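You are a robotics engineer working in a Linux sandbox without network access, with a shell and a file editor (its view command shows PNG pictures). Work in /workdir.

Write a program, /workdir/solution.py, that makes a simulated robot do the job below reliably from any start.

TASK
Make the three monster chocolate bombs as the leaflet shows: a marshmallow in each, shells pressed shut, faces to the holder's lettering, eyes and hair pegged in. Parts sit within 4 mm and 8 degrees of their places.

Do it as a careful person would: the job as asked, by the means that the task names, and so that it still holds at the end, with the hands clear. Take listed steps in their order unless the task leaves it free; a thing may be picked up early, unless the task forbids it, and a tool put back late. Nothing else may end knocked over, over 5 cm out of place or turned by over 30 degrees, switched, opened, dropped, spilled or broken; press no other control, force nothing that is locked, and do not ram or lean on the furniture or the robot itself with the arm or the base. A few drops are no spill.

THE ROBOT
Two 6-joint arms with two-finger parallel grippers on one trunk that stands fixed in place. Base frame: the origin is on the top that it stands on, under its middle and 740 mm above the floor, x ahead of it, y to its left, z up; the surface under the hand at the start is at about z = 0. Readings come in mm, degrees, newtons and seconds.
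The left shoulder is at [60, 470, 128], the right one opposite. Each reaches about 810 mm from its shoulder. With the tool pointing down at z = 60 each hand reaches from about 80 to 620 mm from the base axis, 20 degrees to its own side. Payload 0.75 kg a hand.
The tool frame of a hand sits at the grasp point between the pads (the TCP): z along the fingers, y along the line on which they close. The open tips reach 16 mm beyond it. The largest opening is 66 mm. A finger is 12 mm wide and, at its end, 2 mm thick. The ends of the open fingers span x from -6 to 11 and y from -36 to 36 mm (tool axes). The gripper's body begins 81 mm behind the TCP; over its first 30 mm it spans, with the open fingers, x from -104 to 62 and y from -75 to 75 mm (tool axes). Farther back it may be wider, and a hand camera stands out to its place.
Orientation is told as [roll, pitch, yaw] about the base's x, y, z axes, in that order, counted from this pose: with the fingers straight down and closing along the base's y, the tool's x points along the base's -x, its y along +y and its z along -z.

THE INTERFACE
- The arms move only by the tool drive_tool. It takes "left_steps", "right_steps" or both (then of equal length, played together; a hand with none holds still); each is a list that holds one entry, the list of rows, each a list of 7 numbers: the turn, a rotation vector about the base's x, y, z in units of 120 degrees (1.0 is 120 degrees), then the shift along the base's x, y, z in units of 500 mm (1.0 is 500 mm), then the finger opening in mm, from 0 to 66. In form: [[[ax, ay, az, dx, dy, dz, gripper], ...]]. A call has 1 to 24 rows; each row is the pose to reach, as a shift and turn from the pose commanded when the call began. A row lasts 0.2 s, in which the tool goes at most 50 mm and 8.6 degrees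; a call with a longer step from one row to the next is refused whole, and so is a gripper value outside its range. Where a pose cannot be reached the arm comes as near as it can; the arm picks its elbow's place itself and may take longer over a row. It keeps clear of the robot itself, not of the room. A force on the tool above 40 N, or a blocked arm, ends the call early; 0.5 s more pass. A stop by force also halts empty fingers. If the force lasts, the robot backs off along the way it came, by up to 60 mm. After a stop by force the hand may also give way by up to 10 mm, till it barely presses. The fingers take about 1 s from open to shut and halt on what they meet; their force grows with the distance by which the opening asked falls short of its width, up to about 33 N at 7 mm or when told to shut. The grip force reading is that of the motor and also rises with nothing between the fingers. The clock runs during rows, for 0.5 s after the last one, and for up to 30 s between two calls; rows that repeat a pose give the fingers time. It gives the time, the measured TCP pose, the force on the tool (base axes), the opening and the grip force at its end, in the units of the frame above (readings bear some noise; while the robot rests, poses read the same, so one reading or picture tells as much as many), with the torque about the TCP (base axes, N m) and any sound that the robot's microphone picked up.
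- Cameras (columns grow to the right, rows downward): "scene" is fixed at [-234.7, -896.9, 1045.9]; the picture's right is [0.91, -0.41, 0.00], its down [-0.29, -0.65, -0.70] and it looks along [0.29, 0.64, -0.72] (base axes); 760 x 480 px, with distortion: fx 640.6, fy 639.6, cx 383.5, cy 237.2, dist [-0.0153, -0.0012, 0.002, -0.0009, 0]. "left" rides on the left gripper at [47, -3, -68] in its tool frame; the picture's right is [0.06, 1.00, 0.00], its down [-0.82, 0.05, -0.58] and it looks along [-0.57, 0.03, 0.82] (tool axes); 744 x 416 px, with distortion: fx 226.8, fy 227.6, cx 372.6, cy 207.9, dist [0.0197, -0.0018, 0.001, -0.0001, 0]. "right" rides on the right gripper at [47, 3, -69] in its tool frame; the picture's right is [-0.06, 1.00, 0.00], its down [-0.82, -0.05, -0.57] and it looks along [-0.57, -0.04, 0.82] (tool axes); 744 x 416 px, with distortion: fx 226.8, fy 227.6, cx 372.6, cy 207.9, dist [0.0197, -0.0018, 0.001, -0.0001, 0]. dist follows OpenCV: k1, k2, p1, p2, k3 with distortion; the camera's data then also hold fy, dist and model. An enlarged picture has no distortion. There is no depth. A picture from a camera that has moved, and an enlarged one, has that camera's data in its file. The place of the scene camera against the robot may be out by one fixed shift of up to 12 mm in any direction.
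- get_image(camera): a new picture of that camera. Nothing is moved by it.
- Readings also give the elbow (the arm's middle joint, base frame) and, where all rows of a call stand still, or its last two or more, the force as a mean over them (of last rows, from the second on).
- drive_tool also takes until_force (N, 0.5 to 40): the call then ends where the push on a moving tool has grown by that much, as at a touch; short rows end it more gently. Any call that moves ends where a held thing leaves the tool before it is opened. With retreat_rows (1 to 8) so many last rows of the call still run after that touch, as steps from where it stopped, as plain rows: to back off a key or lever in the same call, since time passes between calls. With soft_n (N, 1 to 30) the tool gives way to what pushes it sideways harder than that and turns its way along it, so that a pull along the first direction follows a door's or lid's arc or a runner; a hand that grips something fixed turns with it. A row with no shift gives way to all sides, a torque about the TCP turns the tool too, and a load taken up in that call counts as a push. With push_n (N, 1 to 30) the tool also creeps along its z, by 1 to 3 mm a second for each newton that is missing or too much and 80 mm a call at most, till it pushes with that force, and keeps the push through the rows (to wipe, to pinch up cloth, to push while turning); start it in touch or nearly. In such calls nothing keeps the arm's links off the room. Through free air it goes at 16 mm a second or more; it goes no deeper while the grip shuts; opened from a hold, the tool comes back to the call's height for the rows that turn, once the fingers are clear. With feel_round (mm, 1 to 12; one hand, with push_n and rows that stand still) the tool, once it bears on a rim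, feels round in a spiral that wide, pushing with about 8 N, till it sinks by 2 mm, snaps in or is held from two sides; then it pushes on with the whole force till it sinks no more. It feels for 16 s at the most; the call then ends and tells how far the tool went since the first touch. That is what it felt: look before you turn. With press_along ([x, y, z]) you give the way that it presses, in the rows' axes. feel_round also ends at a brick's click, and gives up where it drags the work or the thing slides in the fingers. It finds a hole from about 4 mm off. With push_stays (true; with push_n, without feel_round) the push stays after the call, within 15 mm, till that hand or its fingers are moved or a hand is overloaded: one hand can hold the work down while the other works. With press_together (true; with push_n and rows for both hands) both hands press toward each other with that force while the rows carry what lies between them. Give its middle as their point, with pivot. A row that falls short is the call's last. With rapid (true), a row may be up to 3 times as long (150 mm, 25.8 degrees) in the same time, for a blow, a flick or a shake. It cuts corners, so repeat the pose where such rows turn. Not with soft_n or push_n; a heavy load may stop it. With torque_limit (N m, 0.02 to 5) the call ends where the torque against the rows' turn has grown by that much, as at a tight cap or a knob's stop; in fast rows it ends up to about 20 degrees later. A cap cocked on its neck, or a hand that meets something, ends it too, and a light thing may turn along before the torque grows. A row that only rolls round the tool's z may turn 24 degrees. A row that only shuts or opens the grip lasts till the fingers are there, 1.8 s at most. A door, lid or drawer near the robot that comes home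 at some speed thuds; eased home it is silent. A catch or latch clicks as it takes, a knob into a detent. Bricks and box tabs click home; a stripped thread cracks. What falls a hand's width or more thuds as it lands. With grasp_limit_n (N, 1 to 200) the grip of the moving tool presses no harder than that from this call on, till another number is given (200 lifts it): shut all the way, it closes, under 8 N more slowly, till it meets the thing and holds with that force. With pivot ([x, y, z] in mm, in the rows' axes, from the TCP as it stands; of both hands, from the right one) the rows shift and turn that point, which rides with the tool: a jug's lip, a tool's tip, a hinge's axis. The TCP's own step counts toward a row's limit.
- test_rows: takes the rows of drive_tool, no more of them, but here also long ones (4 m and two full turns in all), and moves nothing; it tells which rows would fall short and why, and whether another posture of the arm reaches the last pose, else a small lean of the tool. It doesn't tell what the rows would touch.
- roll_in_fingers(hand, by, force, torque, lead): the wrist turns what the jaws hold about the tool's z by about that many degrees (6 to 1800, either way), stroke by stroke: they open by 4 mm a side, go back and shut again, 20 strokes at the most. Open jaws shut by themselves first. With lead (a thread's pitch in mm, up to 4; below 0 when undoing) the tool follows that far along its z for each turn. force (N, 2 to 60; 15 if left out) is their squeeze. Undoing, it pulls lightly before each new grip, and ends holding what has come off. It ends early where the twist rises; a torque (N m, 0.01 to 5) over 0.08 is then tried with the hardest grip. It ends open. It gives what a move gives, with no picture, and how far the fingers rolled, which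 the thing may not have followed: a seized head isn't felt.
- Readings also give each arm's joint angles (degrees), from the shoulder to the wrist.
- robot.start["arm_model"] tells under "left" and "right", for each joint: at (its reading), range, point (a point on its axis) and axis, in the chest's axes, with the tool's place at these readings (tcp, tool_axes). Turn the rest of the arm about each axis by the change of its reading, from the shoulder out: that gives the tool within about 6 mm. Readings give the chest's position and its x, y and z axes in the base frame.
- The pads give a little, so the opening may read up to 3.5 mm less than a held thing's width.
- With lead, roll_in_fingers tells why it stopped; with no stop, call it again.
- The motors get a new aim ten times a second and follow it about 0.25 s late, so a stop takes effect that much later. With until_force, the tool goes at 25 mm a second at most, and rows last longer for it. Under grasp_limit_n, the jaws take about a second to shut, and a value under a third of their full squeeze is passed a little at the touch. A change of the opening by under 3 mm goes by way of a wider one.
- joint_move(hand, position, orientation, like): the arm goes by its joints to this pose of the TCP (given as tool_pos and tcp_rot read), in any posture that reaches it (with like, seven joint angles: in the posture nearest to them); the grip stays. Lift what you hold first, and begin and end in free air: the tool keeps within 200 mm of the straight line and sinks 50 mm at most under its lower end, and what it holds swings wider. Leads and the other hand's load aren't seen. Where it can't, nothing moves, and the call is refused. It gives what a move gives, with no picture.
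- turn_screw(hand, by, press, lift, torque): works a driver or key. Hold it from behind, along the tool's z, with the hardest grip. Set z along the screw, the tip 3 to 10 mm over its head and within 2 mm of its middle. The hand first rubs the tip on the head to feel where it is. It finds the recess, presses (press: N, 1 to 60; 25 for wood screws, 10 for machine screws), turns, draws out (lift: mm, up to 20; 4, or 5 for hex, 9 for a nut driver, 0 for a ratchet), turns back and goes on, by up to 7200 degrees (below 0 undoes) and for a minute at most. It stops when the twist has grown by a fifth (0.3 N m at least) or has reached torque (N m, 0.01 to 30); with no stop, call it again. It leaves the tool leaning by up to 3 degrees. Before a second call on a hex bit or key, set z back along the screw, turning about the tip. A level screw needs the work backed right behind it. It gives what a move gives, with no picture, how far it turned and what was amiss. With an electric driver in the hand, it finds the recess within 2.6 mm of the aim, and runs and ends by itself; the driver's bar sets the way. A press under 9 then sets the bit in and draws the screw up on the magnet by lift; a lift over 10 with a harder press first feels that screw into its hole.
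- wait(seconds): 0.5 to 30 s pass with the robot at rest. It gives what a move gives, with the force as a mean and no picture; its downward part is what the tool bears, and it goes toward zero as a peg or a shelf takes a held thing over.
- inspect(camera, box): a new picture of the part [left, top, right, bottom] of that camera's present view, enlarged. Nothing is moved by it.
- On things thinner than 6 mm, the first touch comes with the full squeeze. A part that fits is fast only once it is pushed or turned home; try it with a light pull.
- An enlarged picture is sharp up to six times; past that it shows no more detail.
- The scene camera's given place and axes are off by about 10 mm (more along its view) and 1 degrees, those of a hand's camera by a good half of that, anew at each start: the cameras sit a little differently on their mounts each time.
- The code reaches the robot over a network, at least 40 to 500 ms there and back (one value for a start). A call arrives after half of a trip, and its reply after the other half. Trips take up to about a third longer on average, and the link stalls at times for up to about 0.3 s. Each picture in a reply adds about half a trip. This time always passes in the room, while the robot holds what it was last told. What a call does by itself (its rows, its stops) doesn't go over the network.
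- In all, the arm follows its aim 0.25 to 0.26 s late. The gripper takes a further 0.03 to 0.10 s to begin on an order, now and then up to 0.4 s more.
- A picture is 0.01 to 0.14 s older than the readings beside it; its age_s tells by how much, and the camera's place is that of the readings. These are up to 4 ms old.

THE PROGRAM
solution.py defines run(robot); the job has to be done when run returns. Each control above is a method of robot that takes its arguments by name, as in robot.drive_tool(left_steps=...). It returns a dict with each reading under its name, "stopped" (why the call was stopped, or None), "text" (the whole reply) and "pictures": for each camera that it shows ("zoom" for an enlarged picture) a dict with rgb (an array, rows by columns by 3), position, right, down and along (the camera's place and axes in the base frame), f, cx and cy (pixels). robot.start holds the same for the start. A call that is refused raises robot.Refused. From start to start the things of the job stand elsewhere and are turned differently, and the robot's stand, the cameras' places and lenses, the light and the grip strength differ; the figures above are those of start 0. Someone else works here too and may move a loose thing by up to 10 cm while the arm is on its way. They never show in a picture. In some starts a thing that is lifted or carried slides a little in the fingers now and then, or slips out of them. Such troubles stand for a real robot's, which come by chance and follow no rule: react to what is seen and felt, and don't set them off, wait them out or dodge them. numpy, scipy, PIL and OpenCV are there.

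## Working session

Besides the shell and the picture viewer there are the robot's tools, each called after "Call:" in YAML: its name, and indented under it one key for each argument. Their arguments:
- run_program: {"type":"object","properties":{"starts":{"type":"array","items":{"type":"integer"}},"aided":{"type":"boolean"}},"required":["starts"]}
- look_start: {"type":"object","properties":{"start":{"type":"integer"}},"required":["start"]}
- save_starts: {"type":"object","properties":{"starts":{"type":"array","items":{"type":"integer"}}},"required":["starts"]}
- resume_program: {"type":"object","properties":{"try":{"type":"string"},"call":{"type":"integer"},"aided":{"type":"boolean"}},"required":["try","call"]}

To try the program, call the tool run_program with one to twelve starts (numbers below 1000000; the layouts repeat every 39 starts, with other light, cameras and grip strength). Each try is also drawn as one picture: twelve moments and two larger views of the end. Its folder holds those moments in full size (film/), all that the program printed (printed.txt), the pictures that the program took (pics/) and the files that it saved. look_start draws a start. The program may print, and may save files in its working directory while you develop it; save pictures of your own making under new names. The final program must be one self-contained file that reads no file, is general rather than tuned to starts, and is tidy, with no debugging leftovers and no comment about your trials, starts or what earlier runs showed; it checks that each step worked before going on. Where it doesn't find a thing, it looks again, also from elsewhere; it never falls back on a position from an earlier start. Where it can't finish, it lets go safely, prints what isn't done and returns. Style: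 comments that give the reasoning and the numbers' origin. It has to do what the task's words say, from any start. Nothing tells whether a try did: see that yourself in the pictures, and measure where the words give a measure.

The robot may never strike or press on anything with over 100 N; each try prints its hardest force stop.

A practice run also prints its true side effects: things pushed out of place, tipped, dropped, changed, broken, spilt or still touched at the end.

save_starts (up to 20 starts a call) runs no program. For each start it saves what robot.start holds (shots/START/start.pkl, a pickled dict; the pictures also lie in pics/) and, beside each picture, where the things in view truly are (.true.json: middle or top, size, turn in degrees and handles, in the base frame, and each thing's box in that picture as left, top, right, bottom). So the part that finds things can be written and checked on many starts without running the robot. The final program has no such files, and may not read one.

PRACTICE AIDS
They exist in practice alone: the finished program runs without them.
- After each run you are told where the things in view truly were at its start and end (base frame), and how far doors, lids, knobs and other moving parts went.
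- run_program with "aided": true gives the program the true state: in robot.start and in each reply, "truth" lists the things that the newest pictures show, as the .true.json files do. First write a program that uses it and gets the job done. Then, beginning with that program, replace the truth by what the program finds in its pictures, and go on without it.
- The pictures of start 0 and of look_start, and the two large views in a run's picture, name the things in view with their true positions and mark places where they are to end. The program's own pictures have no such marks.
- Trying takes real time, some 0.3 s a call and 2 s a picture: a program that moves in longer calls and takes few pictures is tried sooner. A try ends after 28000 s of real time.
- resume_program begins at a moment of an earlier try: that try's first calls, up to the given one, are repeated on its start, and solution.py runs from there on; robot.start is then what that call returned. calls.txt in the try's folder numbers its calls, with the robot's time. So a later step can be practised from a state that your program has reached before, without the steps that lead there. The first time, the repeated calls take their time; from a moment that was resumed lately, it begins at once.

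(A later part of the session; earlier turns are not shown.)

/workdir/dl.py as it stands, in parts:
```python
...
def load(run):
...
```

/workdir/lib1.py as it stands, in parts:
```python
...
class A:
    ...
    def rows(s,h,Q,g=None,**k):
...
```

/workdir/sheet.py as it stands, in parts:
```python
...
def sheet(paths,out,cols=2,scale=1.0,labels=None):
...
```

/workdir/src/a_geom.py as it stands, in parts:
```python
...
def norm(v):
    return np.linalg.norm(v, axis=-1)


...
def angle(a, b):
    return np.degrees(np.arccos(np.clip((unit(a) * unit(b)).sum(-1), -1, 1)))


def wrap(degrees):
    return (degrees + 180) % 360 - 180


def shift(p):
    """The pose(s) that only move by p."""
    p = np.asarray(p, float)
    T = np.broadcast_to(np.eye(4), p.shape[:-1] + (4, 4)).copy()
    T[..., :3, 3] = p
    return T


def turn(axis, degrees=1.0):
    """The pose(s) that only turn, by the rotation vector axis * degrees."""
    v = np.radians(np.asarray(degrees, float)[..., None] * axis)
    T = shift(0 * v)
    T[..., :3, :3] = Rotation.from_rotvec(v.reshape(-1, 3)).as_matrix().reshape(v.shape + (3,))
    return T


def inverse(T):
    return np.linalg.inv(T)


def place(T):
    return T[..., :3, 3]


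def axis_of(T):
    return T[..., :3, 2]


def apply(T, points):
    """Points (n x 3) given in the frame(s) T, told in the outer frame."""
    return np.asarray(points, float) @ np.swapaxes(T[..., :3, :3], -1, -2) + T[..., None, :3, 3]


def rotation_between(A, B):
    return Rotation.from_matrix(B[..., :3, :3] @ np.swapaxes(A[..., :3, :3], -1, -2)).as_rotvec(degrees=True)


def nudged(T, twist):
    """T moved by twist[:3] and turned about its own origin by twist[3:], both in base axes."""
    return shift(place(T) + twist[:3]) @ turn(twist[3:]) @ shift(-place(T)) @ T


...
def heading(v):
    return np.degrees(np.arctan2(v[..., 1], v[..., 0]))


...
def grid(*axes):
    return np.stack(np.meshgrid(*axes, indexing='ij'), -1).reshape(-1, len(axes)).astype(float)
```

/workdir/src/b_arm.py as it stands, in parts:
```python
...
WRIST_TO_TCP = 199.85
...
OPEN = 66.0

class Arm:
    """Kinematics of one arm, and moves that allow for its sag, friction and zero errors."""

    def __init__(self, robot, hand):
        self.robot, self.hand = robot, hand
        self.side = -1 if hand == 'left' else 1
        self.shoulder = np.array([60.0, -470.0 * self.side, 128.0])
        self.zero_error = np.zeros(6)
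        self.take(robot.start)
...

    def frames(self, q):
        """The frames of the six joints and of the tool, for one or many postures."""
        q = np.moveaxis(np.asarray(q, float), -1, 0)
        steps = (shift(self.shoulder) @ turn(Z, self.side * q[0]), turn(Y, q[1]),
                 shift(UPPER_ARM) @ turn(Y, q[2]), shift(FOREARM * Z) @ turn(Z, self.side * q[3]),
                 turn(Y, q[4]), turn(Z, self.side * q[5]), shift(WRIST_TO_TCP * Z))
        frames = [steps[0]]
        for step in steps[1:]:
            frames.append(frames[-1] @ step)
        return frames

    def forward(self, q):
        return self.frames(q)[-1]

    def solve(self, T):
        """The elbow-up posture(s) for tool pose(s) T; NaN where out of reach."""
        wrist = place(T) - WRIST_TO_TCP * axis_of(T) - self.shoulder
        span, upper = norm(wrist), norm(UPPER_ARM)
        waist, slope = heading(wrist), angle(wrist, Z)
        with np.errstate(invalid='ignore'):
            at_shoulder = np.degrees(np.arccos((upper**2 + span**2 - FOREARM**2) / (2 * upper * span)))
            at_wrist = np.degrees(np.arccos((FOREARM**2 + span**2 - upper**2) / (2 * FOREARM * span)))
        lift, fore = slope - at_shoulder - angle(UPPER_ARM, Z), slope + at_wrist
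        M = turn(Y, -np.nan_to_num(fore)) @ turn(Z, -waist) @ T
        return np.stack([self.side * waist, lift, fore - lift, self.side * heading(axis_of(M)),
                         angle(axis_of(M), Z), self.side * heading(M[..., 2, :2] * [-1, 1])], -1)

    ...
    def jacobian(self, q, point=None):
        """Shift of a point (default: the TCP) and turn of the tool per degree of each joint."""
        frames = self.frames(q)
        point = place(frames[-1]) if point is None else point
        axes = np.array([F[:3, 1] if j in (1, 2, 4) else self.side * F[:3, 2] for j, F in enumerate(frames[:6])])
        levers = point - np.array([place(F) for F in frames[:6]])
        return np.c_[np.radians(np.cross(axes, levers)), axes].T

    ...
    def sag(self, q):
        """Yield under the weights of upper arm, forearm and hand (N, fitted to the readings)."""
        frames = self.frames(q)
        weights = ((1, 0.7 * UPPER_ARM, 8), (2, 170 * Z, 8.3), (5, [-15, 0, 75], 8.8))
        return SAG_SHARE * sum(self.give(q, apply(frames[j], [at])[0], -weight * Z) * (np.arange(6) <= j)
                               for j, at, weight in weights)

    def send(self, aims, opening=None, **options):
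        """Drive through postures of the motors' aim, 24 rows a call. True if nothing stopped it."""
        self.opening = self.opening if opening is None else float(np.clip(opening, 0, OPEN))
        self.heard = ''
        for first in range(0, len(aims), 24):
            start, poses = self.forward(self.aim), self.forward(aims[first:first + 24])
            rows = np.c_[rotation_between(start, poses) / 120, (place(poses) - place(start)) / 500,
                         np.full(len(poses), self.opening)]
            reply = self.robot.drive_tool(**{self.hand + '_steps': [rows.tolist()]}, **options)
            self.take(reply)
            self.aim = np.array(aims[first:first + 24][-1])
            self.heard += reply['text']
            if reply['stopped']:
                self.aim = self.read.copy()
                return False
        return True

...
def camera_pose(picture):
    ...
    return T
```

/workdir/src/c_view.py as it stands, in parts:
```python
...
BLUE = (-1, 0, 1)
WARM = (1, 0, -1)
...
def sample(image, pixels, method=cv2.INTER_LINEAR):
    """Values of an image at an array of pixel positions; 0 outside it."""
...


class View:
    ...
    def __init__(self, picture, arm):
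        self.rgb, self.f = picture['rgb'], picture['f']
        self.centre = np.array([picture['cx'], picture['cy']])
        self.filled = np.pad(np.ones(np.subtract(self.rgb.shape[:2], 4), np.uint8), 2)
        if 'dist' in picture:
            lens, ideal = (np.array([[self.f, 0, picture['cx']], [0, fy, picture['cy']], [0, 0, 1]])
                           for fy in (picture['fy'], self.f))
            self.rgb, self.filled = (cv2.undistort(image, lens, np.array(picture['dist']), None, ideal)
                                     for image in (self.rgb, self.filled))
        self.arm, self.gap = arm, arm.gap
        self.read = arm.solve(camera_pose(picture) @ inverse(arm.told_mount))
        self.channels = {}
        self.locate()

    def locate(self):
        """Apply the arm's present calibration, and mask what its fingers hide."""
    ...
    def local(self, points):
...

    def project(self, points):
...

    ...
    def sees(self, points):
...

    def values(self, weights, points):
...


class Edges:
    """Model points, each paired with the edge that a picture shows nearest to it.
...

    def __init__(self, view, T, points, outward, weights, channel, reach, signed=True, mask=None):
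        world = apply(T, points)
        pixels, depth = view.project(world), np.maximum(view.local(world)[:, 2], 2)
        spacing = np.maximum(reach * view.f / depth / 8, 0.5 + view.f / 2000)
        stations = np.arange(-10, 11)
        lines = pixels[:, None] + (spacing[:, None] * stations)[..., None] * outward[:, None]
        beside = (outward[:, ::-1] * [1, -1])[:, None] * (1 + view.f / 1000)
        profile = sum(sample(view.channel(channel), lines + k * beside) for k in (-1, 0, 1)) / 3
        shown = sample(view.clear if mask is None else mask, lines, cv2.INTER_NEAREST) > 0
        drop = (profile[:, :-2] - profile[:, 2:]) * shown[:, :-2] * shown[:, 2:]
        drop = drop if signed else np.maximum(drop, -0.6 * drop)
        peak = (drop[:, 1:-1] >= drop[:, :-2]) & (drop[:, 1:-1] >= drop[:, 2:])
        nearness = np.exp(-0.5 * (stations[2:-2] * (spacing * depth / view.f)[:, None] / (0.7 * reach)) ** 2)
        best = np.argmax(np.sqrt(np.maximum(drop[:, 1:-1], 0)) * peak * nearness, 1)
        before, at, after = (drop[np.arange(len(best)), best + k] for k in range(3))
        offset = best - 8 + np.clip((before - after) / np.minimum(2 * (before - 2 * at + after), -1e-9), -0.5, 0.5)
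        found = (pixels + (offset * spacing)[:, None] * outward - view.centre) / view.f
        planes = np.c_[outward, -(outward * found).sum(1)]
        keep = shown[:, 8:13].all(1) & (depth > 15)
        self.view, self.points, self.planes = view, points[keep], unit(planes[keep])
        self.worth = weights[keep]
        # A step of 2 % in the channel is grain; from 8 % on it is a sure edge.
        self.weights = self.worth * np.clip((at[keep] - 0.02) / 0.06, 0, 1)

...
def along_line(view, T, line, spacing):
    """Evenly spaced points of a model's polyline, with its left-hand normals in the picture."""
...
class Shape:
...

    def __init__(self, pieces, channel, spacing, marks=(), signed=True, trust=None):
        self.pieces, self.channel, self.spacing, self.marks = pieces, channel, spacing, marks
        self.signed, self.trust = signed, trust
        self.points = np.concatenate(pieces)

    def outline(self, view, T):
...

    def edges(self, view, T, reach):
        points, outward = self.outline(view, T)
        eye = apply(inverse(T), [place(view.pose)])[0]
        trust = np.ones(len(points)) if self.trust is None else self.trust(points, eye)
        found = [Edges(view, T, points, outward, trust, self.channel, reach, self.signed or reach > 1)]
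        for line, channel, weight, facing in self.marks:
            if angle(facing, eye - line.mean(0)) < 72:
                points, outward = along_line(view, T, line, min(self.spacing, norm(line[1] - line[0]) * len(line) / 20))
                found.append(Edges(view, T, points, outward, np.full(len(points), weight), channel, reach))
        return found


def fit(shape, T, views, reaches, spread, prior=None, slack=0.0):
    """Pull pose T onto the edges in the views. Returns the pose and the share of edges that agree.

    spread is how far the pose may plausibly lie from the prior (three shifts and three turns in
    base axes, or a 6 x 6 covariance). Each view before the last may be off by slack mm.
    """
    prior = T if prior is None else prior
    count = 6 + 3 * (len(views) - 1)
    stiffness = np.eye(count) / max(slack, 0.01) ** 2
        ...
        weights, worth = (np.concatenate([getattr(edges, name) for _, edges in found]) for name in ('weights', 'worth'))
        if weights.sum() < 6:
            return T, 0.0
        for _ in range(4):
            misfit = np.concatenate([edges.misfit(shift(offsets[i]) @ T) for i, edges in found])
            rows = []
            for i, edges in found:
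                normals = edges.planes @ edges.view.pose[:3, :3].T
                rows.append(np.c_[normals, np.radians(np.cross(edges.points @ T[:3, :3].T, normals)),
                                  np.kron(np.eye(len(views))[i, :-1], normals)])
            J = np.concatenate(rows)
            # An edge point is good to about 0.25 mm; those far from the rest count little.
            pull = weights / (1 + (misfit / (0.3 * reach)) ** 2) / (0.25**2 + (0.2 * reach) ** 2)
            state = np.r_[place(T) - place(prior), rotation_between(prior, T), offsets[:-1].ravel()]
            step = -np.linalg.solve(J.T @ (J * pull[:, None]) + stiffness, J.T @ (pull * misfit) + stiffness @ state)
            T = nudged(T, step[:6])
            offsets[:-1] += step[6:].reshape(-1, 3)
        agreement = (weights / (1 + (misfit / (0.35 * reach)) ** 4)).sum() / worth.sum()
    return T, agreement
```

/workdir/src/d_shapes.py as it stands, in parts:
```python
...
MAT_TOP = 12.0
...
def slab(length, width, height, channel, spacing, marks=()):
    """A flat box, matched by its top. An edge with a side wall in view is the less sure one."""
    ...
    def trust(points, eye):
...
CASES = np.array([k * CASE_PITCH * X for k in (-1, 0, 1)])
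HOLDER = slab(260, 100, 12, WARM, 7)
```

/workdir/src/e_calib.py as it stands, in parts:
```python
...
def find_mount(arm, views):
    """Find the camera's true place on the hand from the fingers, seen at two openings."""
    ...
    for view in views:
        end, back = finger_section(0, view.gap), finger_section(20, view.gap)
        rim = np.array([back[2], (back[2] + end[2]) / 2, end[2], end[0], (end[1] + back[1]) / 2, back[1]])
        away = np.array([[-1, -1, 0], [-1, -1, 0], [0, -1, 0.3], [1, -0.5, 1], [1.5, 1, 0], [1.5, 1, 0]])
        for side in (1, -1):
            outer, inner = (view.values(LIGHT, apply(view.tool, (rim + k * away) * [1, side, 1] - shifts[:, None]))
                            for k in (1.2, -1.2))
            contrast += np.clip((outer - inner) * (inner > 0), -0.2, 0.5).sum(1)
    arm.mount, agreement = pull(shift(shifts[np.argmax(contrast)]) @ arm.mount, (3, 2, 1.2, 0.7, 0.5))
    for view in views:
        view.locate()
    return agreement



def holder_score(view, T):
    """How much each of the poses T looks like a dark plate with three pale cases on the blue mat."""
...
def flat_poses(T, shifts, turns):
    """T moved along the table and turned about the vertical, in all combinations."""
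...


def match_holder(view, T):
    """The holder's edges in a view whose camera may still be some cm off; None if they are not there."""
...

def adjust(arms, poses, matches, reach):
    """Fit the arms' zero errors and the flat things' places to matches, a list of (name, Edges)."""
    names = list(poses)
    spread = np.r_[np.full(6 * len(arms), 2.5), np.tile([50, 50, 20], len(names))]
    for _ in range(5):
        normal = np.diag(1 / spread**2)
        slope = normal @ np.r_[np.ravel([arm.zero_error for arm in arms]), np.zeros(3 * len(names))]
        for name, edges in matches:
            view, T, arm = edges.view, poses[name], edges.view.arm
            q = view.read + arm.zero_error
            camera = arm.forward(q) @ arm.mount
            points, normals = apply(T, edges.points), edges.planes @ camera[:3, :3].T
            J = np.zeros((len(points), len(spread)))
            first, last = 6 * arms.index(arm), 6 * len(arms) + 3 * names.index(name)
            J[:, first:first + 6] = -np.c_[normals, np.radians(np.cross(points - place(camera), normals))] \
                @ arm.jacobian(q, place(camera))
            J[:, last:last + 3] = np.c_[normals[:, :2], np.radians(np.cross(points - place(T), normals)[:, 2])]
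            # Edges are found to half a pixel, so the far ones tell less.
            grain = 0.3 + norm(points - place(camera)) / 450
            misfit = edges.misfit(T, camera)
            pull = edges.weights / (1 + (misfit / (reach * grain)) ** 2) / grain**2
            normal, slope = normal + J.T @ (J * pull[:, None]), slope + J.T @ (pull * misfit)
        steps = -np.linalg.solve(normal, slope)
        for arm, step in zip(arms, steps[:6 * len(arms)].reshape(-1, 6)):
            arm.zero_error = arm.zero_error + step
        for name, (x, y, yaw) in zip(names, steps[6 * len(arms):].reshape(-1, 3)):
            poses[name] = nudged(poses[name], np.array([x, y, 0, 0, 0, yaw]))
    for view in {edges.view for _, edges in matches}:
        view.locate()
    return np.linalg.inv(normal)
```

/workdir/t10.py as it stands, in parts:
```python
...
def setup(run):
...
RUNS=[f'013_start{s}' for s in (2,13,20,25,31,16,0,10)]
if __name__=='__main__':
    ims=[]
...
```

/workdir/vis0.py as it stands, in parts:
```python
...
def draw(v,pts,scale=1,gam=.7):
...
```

```bash
cd /workdir && python3 - <<'E'
p='src/b_arm.py'; s=open(p).read()
a=s.index("class Arm:"); b=s.index("    def frames(self, q):"); c=s.index("    def send(self")
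head='''class Chain:
    """Kinematics of one arm. A posture is its six joint angles; the third of the seven read is fixed."""

    def __init__(self, hand):
        self.side = -1 if hand == 'left' else 1
        self.base = shift([60.0, -470.0 * self.side, 128.0])

'''
mid=s[b:c].replace("shift(self.shoulder) @ turn(Z, self.side * q[0])","self.base @ turn(Z, self.side * q[0])").replace("""        wrist = place(T) - WRIST_TO_TCP * axis_of(T) - self.shoulder
""","""        T = inverse(self.base) @ T
        wrist = place(T) - WRIST_TO_TCP * axis_of(T)
""")
arm='''
class Arm(Chain):
    """The true arm, with moves that allow for its sag and friction.

    self.told is the arm that the readings describe; the true one differs by its joints' zero
    errors, the place of its base and the mount of its camera, which are all calibrated.
    """

    def __init__(self, robot, hand):
        super().__init__(hand)
        self.robot, self.hand, self.told = robot, hand, Chain(hand)
        self.zero_error = np.zeros(6)
        self.take(robot.start)
        self.told_mount = inverse(self.told.forward(self.read)) @ camera_pose(robot.start['pictures'][hand])
        self.mount = self.finger_mount = self.told_mount
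        self.opening = float(np.clip(self.gap, 0, OPEN))
        self.aim = self.read - self.sag(self.read)
        self.bias = np.zeros(6)
        self.heard = ''

    def take(self, reply):
        """Keep the readings. The TCP's place is read finer than the joints, so it refines them."""
        q = np.delete(reply[self.hand + '_joint angles'], 2)
        J = self.told.jacobian(q)[:3]
        miss = reply[self.hand + '_tool_pos'] - place(self.told.forward(q))
        self.read = q + J.T @ np.linalg.solve(J @ J.T + np.eye(3), miss)
        self.gap = reply[self.hand + '_finger_gap']
        self.force = np.array(reply.get(self.hand + '_mean force') or reply[self.hand + '_contact_force'])

    @property
    def joints(self):
        return self.read + self.zero_error

    @property
    def pose(self):
        return self.forward(self.joints)

'''
tail=s[c:].replace("start, poses = self.forward(self.aim), self.forward(aims[first:first + 24])","start, poses = self.told.forward(self.aim), self.told.forward(aims[first:first + 24])")
open(p,'w').write(s[:a]+head+mid+arm+tail)
p='src/c_view.py'; s=open(p).read()
s=s.replace("self.read = arm.solve(","self.read = arm.told.solve(").replace("self.arm, self.gap = arm, arm.gap","""# Free fingers stand where they were told to, which is surer than their reading.
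        self.arm, self.gap = arm, arm.opening if abs(arm.gap - arm.opening) < 1.2 else arm.gap""")
s+='''

def contrast(shape, T, view, shifts, width):
    """For each shift of pose T: how strongly the picture steps across the model's edges.

    Returns the sum over the edge points in view and their count; width is the tolerance in mm.
    """
    total, count = np.zeros((2, len(shifts)))
    for points, outward, weights, channel in shape.lines(view, T):
        world = apply(T, points)
        across = outward * (width * view.f / np.maximum(view.local(world)[:, 2:], 15))
        pixels = view.project(world + shifts[:, None])
        shown = weights * np.minimum(*(sample(view.clear, pixels + k * across, cv2.INTER_NEAREST) for k in (-1, 1)))
        step = sample(view.channel(channel), pixels - across) - sample(view.channel(channel), pixels + across)
        total, count = total + (np.tanh(step / 0.25) * shown).sum(1), count + shown.sum(1)
    return np.array([total, count])
'''
a=s.index("    def edges(self, view, T, reach):"); b=s.index("def fit(")
s=s[:a]+'''    def lines(self, view, T):
        """The edges that this view should show: points, outward normals, weights and channel."""
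        points, outward = self.outline(view, T)
        eye = apply(inverse(T), [place(view.pose)])[0]
        found = [(points, outward, np.ones(len(points)) if self.trust is None else self.trust(points, eye), self.channel)]
        for line, channel, weight, facing in self.marks:
            if angle(facing, eye - line.mean(0)) < 72:
                spacing = min(self.spacing, norm(np.diff(line, axis=0)).sum() / 20)
                points, outward = along_line(view, T, line, spacing)
                found.append((points, outward, np.full(len(points), weight), channel))
        return found

    def edges(self, view, T, reach):
        return [Edges(view, T, *line, reach) for line in self.lines(view, T)]


'''+s[b:]
s=s.replace("def __init__(self, view, T, points, outward, weights, channel, reach, signed=True, mask=None):","def __init__(self, view, T, points, outward, weights, channel, reach, mask=None):").replace("        drop = drop if signed else np.maximum(drop, -0.6 * drop)\n","")
s=s.replace("marks=(), signed=True, trust=None","marks=(), trust=None").replace("        self.signed, self.trust = signed, trust\n","        self.trust = trust\n")
open(p,'w').write(s)
p='src/d_shapes.py'; s=open(p).read()
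s=s.replace("HOLDER = slab(260, 100, 12, WARM, 7)\n","""HOLDER = slab(259.5, 99.3, 12, WARM, 7)
BOARD = slab(137, 125.5, 13, WARM, 7)
# The mat's size differs from place to place; its pose also stretches it.
MAT = slab(330, 780, MAT_TOP, BLUE, 20)
""")
open(p,'w').write(s)
p='src/e_calib.py'; s=open(p).read()
s=s.replace("""(3, 2, 1.2, 0.7, 0.5))
""","""(3, 2, 1.2, 0.7, 0.5))
    arm.finger_mount = arm.mount
""")
s=s[:s.index("def adjust(")]+'''def adjust(arms, poses, matches, reach):
    """Fit the arms' errors and the places of the slabs in poses to matches, a list of (shape, Edges).

    An arm has six zero errors and six each for base and mount; a slab has x, y, yaw and two
    stretches (in %, free for the mat alone). The spreads say how large each may plausibly be.
    """
    shapes = list(poses)
    spread = np.concatenate([[2.5] * 6 + [1.5] * 3 + [0.4] * 3 + [0.25] * 3 + [0.15] * 3] * len(arms)
                            + [[50, 50, 20] + [9 if shape is MAT else 0.001] * 2 for shape in shapes])
    for _ in range(4):
        normal = np.diag(1 / spread**2)
        errors = [np.r_[arm.zero_error, twist_between(arm.told.base, arm.base), twist_between(arm.finger_mount, arm.mount)]
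                  for arm in arms]
        slope = normal @ np.r_[np.ravel(errors), np.zeros(5 * len(shapes))]
        for shape, edges in matches:
            view, T, arm = edges.view, poses[shape], edges.view.arm
            q = view.read + arm.zero_error
            tool = arm.forward(q)
            camera = tool @ arm.mount
            points, normals = apply(T, edges.points), edges.planes @ camera[:3, :3].T
            at_camera, at_base, at_slab = (leverage(points - place(F), normals) for F in (camera, arm.base, T))
            J = np.zeros((len(points), len(spread)))
            first, last = 18 * arms.index(arm), 18 * len(arms) + 5 * shapes.index(shape)
            J[:, first:first + 18] = -np.c_[at_camera @ arm.jacobian(q, place(camera)), at_base,
                                            at_camera @ np.kron(np.eye(2), tool[:3, :3])]
            J[:, last:last + 5] = np.c_[at_slab[:, [0, 1, 5]], normals @ T[:3, :2] * edges.points[:, :2] / 100]
            # Edges are found to half a pixel, so the far ones tell less.
            grain = 0.3 + norm(points - place(camera)) / 450
            misfit = edges.misfit(T, camera)
            pull = edges.weights / (1 + (misfit / (reach * grain)) ** 2) / grain**2
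            normal, slope = normal + J.T @ (J * pull[:, None]), slope + J.T @ (pull * misfit)
        steps = -np.linalg.solve(normal, slope)
        for arm, (zero, base, mount) in zip(arms, steps[:18 * len(arms)].reshape(-1, 3, 6)):
            arm.zero_error, arm.base, arm.mount = arm.zero_error + zero, nudged(arm.base, base), nudged(arm.mount, mount)
        for shape, (x, y, yaw, *stretch) in zip(shapes, steps[18 * len(arms):].reshape(-1, 5)):
            poses[shape] = nudged(poses[shape], np.array([x, y, 0, 0, 0, yaw])) @ np.diag(1 + np.r_[stretch, 0, 0] / 100)


def tighten(arms, poses, views, reaches):
    """Match all slabs in all views and adjust, with an ever shorter reach."""
    for reach in reaches:
        for view in views:
            view.locate()
        matches = [(shape, shape.edges(view, T, reach)[0]) for shape, T in poses.items() for view in views]
        adjust(arms, poses, [match for match in matches if match[1].weights.sum() > 4], reach / 3)
    for view in views:
        view.locate()


def search(shape, T, views, shifts, turns, width):
    """The best of the poses T, shifted along the table and turned about the vertical, and its score."""
    shifts = grid(*shifts, [0])
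    poses = [nudged(T, np.r_[0, 0, 0, 0, 0, yaw]) for yaw in turns]
    sums = np.array([sum(contrast(shape, pose, view, shifts, width) for view in views) for pose in poses])
    scores = sums[:, 0] / np.maximum(sums[:, 1], 0.5 * sums[:, 1].max() + 1)
    i, k = np.unravel_index(scores.argmax(), scores.shape)
    return shift(shifts[k]) @ poses[i], scores.max()


def find_mat(views):
    """The rectangle round what is clearly bluer than the table, as a stretched pose."""
    points = grid(np.arange(0, 640, 4), np.arange(-600, 600, 4), [MAT_TOP])
    weights = np.array([view.sees(points) * (view.pose[2, 3] / norm(points - place(view.pose))) ** 6 for view in views])
    blue = (weights * [view.values(BLUE, points) for view in views]).sum(0) / (weights.sum(0) + 1e-9)
    seen = weights.sum(0) > 0.02
    mat = seen & (blue > np.percentile(blue[seen], [35, 90]).mean())
    _, labels = cv2.connectedComponents(cv2.morphologyEx(np.uint8(mat).reshape(160, -1), cv2.MORPH_OPEN, np.ones((3, 3))))
    sizes = np.bincount(labels.ravel())
    large = (sizes[labels] > 0.1 * sizes[1:].max()) & (labels > 0)
    centre, size, yaw = cv2.minAreaRect(np.float32(points[large.ravel(), :2]))
    yaw += 90 * (size[0] > size[1])
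    return shift([*centre, MAT_TOP]) @ turn(Z, wrap(2 * yaw) / 2) @ np.diag([*(np.sort(size) + 2) / MAT.size[:2], 1, 1])
'''
open(p,'w').write(s)
p='src/a_geom.py'; s=open(p).read()
s=s.replace('''def nudged(''','''def twist_between(A, B):
    return np.r_[place(B) - place(A), rotation_between(A, B)]


def leverage(levers, normals):
    """How far points move along their normals per mm of shift and per degree of turn."""
    return np.c_[normals, np.radians(np.cross(levers, normals))]


def nudged(''')
open(p,'w').write(s)
p='src/c_view.py'; s=open(p).read()
s=s.replace("""                rows.append(np.c_[normals, np.radians(np.cross(edges.points @ T[:3, :3].T, normals)),
                                  np.kron(np.eye(len(views))[i, :-1], normals)])""","""                rows.append(np.c_[leverage(edges.points @ T[:3, :3].T, normals), np.kron(np.eye(len(views))[i, :-1], normals)])""")
s=s.replace("np.r_[place(T) - place(prior), rotation_between(prior, T), offsets[:-1].ravel()]","np.r_[twist_between(prior, T), offsets[:-1].ravel()]")
open(p,'w').write(s)
E
cat > t13.py <<'E'
from t10 import *
import os
def calib(run,verbose=True):
    L,arms=setup(run); A=list(arms.values()); t=L[0]['r']['truth'][0]; H0=shift([*t['centre'][:2],24])@turn(Z,t['yaw']); cache=f'runs/{run}/cal.pkl'
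    for e in L:
        if 'view' in e: e['view'].gap=66 if e['view'].gap>60 else 16
    if not verbose and os.path.exists(cache):
        c,P=pickle.load(open(cache,'rb')); P=dict(zip((HOLDER,MAT,BOARD),P))
        for a,k in zip(A,c): a.zero_error,a.base,a.mount=k
    else:
        for h,a in arms.items(): find_mount(a,[e['view'] for e in L if e['tag']=='finger' and 'view' in e and e['view'].arm is a])
        V=[e['view'] for e in L if e['tag'] in('holder','survey') and 'view' in e]; [v.locate() for v in V]; t0=time.time()
        G=flat_poses(shift([300,0,24]),[np.arange(-150,151,12),np.arange(-240,241,12)],np.arange(0,180,7.5))
        S=sum(np.maximum(holder_score(e['view'],G),0)**2 for e in L if e['tag']=='survey' and 'view' in e); P={HOLDER:G[S.argmax()]}
        M=[(HOLDER,m) for m in (match_holder(v,P[HOLDER]) for v in V) if m]
        for r in (20,6,2): adjust(A,P,M,r)
        tighten(A,P,V,(3,2)); t1=time.time()
        P[MAT]=find_mat(V); m0=P[MAT]
        B,s=search(BOARD,shift([*place(P[MAT])[:2],25]),V[::2],[np.arange(-120,121,10),np.arange(-340,341,10)],np.arange(-90,90,10),8)
        P[BOARD],s2=search(BOARD,B,V[::2],[np.arange(-10,11,2.5)]*2,[k+d for k in(0,90) for d in range(-9,10,3)],2.5); t2=time.time()
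        tighten(A,P,V,(6,4,2.5,1.5))
        res=np.concatenate([m.misfit(T)[m.weights>.8] for sh,T in P.items() for v in V for m in sh.edges(v,T,1.5)])
        print(run[4:],len(M),'H',place(P[HOLDER])[:2]-place(H0)[:2],round((heading(P[HOLDER][:3,0])-t['yaw']+90)%180-90,2),'res',np.median(abs(res)).round(2),'mat',place(P[MAT])[:2],norm(P[MAT][:3,:2].T)*MAT.size[:2],norm(m0[:3,:2].T)*MAT.size[:2],'board',place(P[BOARD])[:2],heading(P[BOARD][:3,0]).round(1),round(s,2),round(s2,2),np.diff([t0,t1,t2,time.time()]))
        pickle.dump(([(a.zero_error,a.base,a.mount) for a in A],list(P.values())),open(cache,'wb'))
    for e in L:
        if 'view' in e: e['view'].locate()
    if abs(wrap(heading(P[HOLDER][:3,0])-t['yaw']))>90: P[HOLDER]=P[HOLDER]@turn(Z,180)
    P['truth']=P[HOLDER]@inverse(H0)
    return L,A,P
if __name__=='__main__':
    for run in RUNS: calib(run)
E
python3 t13.py
```

```text
start2 17 H [-1.97 -6.18] -0.75 res 0.25 mat [298.19   2.08] [326.44 777.14] [330.9  801.75] board [ 266.54 -244.39] -1.3 0.99 0.91 [2.25 1.7  0.68]
start13 22 H [-1.99  0.7 ] 0.2 res 0.17 mat [298.06   8.76] [327.05 777.34] [330.5  780.13] board [ 272.84 -238.55] 0.4 0.65 0.92 [2.27 1.79 0.68]
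start20 16 H [-7.38 -3.89] -0.62 res 0.18 mat [273.02   4.04] [366.14 777.  ] [366. 782.] board [ 262.88 -243.17] -0.7 0.79 0.9 [2.18 1.68 0.66]
start25 21 H [-1.16 -0.01] -0.06 res 0.19 mat [298.89   7.95] [327.39 777.72] [330. 778.] board [ 271.63 -239.35] -0.1 0.74 0.93 [2.26 1.63 0.64]
start31 19 H [5.47 3.78] 0.38 res 0.19 mat [305.51  11.64] [327.32 777.52] [338. 782.] board [ 280.08 -235.77] 0.4 0.79 0.93 [2.07 1.78 0.69]
start16 20 H [0.72 1.05] 0.17 res 0.2 mat [300.86  12.29] [327.89 784.69] [330. 810.] board [ 274.52 -238.63] 0.1 0.76 0.94 [2.36 1.87 0.7 ]
start0 16 H [1.88 1.02] 1.36 res 0.22 mat [301.98   9.88] [327.41 777.65] [330.39 783.45] board [ 278.69 -238.05] 0.8 0.63 0.87 [2.37 1.67 0.67]
start10 15 H [-2.43 -0.53] -0.46 res 0.24 mat [297.04   7.33] [327.05 777.45] [334. 782.] board [ 268.58 -239.97] -0.5 0.65 0.91 [2.11 1.68 0.66]
```

```bash
cd /workdir && python3 - <<'E'
p='src/e_calib.py'; s=open(p).read()
s=s[:s.index("def find_mat(")].rstrip()+"\n"
s=s.replace("""a slab has x, y, yaw and two
    stretches (in %, free for the mat alone). The spreads say how large each may plausibly be.""","""a slab has x, y and yaw.
    The spreads say how large each may plausibly be.""")
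s=s.replace("""* len(arms)
                            + [[50, 50, 20] + [9 if shape is MAT else 0.001] * 2 for shape in shapes])""","""* len(arms) + [[50, 50, 20]] * len(shapes))""")
s=s.replace("np.zeros(5 * len(shapes))","np.zeros(3 * len(shapes))").replace("+ 5 * shapes.index","+ 3 * shapes.index")
s=s.replace("J[:, last:last + 5] = np.c_[at_slab[:, [0, 1, 5]], normals @ T[:3, :2] * edges.points[:, :2] / 100]","J[:, last:last + 3] = at_slab[:, [0, 1, 5]]")
s=s.replace("(x, y, yaw, *stretch)","(x, y, yaw)").replace(".reshape(-1, 5)",".reshape(-1, 3)").replace(" @ np.diag(1 + np.r_[stretch, 0, 0] / 100)","")
open(p,'w').write(s)
p='src/d_shapes.py'; s=open(p).read()
s=s.replace("# The mat's size differs from place to place; its pose also stretches it.\nMAT = slab(330, 780,","MAT = slab(327.3, 777.5,")
open(p,'w').write(s)
s=open('t13.py').read()
s=s.replace("P[MAT]=find_mat(V); m0=P[MAT]","m0,s0=search(MAT,shift([300,0,12]),V[::2],[np.arange(-90,91,10)]*2,np.arange(-12,13,2),8); P[MAT],s0=search(MAT,m0,V[::2],[np.arange(-10,11,2.5)]*2,np.arange(-2,2.1,.5),2.5)").replace("norm(P[MAT][:3,:2].T)*MAT.size[:2],norm(m0[:3,:2].T)*MAT.size[:2]","round(s0,2)")
open('t13.py','w').write(s)
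E
python3 t13.py; cat > t16.py <<'E'
from t13 import *
ims=[]
for run in RUNS[:2]:
    L,A,P=calib(run,False); V=[e['view'] for e in L if e['tag'] in('holder','survey') and 'view' in e]
    best=[]
    for lean in (35,40,45,50,55,60,65):
      for h in (280,300,320):
        sh=slab(h,420,2,LIGHT,12); T=P[MAT]@shift([185,15,-12])@turn(Y,-lean)@shift([h/2,0,0])
        T,s=search(sh,T,V[::2],[np.arange(-20,21,4),np.arange(-20,21,4)],[0],4); best.append((s,lean,h,T))
    s,lean,h,T=max(best,key=lambda b:b[0]); sh=slab(h,420,2,LIGHT,12); print(s,lean,h,apply(inverse(P[MAT])@T,[[-h/2,0,0]]))
    W=sorted(V,key=lambda v:-v.sees(apply(T,grid(np.linspace(-h/2,h/2,9),np.linspace(-210,210,9),[0]))).sum())[:2]
    ims+=[draw(v,[v.project(apply(T,sh.lines(v,T)[0][0]))],1,mask=False) for v in W]
sheet(ims,'v/s1.png',2,.9)
E
python3 t16.py
```

```text
start2 17 H [-1.91 -6.05] -0.76 res 0.25 mat [298.09   2.34] 0.76 board [ 266.54 -244.25] -1.3 0.97 0.91 [2.27 2.18 0.69]
start13 22 H [-1.93  0.71] 0.2 res 0.17 mat [298.18   8.87] 0.81 board [ 272.9  -238.55] 0.4 0.64 0.92 [2.21 2.08 0.67]
start20 16 H [-7.51 -3.92] -0.63 res 0.19 mat [292.53   3.84] 0.76 board [ 262.71 -243.24] -0.6 0.73 0.91 [2.3  2.11 0.64]
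start25 21 H [-1.22 -0.02] -0.06 res 0.19 mat [298.8    7.92] 0.78 board [ 271.57 -239.34] -0.1 0.74 0.93 [2.24 2.12 0.63]
start31 19 H [5.46 3.79] 0.39 res 0.19 mat [305.49  11.65] 0.71 board [ 280.08 -235.75] 0.4 0.73 0.93 [2.07 1.95 0.63]
start16 20 H [0.52 0.93] 0.17 res 0.21 mat [300.4    8.91] 0.74 board [ 274.27 -238.64] 0.1 0.72 0.95 [2.14 1.89 0.62]
start0 16 H [1.85 0.99] 1.36 res 0.22 mat [301.91   9.98] 0.7 board [ 278.66 -238.06] 0.8 0.65 0.88 [2.08 2.11 0.66]
start10 15 H [-2.38 -0.55] -0.46 res 0.24 mat [297.1    7.35] 0.8 board [ 268.62 -240.01] -0.5 0.67 0.92 [2.13 2.07 0.65]
0.8604450266170669 65 320 [[188.67  31.08 -12.  ]]
0.8327284399961399 65 300 [[196.97  10.92 -12.  ]]
```

View /workdir/v/s1.png

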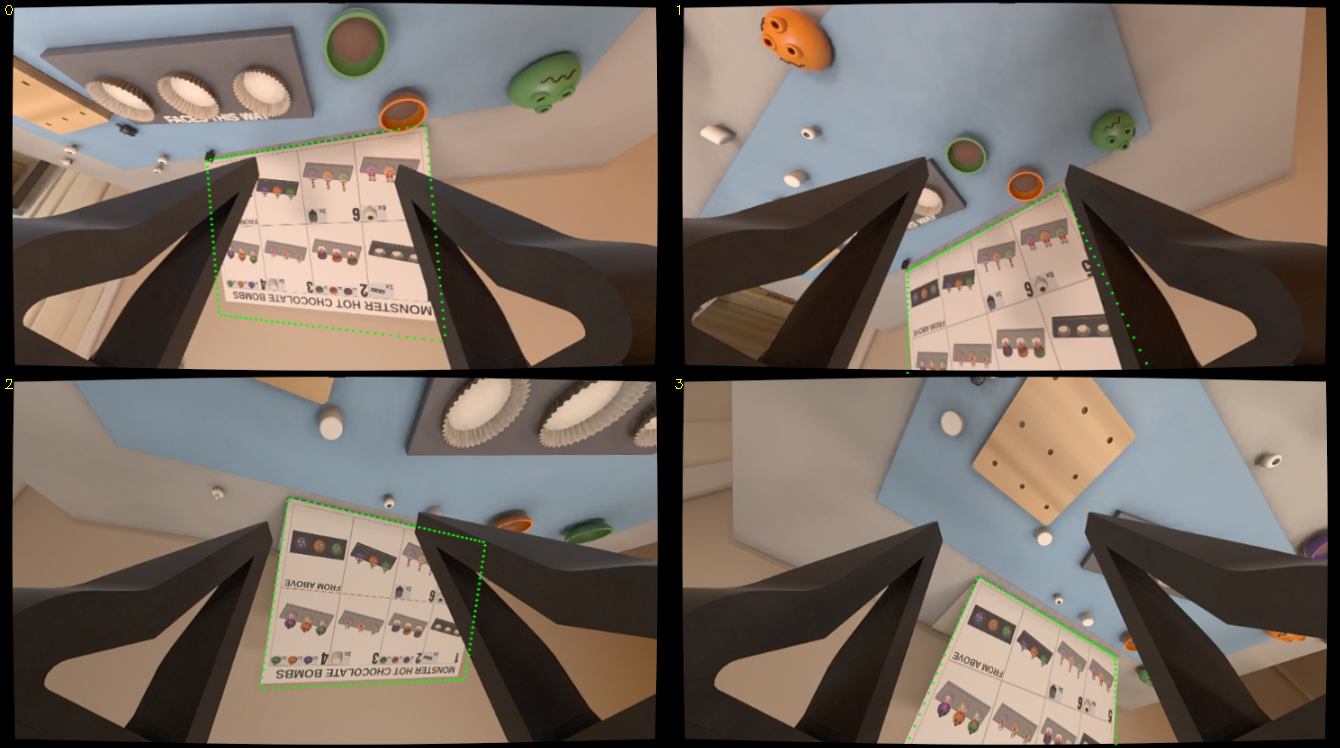

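```bash
cd /workdir && cat > t16.py <<'E'
from t13 import *
ims=[];sh=slab(297,420,2,LIGHT,12)
for run in RUNS:
    L,A,P=calib(run,False); V=[e['view'] for e in L if e['tag'] in('holder','survey') and 'view' in e]
    T=P[MAT]@shift([195,15,-12])@turn(Y,-65)@shift([148.5,0,0])
    T,s=search(sh,T,V[::2],[np.arange(-24,41,4),np.arange(-60,61,4)],[-4,-2,0,2,4],4)
    T,ag=fit(sh,T,V,(10,6,4,3),[20,20,5,1,5,5]); M=inverse(P[MAT])@T
    print(run,round(s,2),round(ag,2),apply(M,[[-148.5,0,0]]),angle(axis_of(M),Z).round(1),heading(-axis_of(M)).round(1))
    for e in L:
        if e['tag']=='part' and 'view' in e and 'shell' not in e['extra']['name']: ims.append((e['extra']['name'][-4:]+str(e['extra']['tilt']),bgr(e['view'].rgb)[20:400,180:560]))
ims.sort(key=lambda x:x[0]); print(len(ims),[i[0] for i in ims]); pickle.dump(ims,open('/tmp/ims.pkl','wb'))
T=[i for i in ims if i[0].startswith('tuft')][:12]+[i for i in ims if i[0].startswith(' eye')][::3][:8]
sheet([i[1] for i in T],'v/s1.png',5,.8,[i[0] for i in T])
E
python3 t16.py
```

```text
013_start2 0.84 0.86 [[184.74  31.6   -6.45]] 60.6 -0.4
013_start13 0.81 0.9 [[191.34  11.15  -5.68]] 61.1 -0.1
013_start20 0.77 0.86 [[183.59   0.32  -5.95]] 61.1 0.0
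013_start25 0.77 0.91 [[183.28   7.62  -6.19]] 61.1 -0.3
013_start31 0.78 0.87 [[183.71   0.52  -6.01]] 60.9 -0.2
013_start16 0.72 0.87 [[187.01 -29.7   -5.79]] 61.0 1.0
013_start0 0.83 0.9 [[183.69   0.    -6.16]] 61.2 0.1
013_start10 0.76 0.92 [[185.93  -9.22  -5.78]] 61.0 -1.2
57 [' eye0', ' eye0', ' eye0', ' eye0', ' eye0', ' eye0', ' eye0', ' eye0', ' eye0', ' eye0', ' eye0', ' eye0', ' eye0', ' eye0', ' eye0', ' eye0', ' eye123', ' eye123', ' eye180', ' eye180', ' eye180', ' eye180', ' eye180', ' eye180', ' eye180', ' eye180', ' eye180', ' eye180', ' eye180', ' eye180', ' eye52', ' eye52', ' eye90', ' eye90', 'llow0', 'llow0', 'llow0', 'llow0', 'llow0', 'llow0', 'llow0', 'llow90', 'llow90', 'llow90', 'llow90', 'tuft0', 'tuft0', 'tuft0', 'tuft0', 'tuft0', 'tuft0', 'tuft180', 'tuft180', 'tuft180', 'tuft180', 'tuft90', 'tuft90']
```

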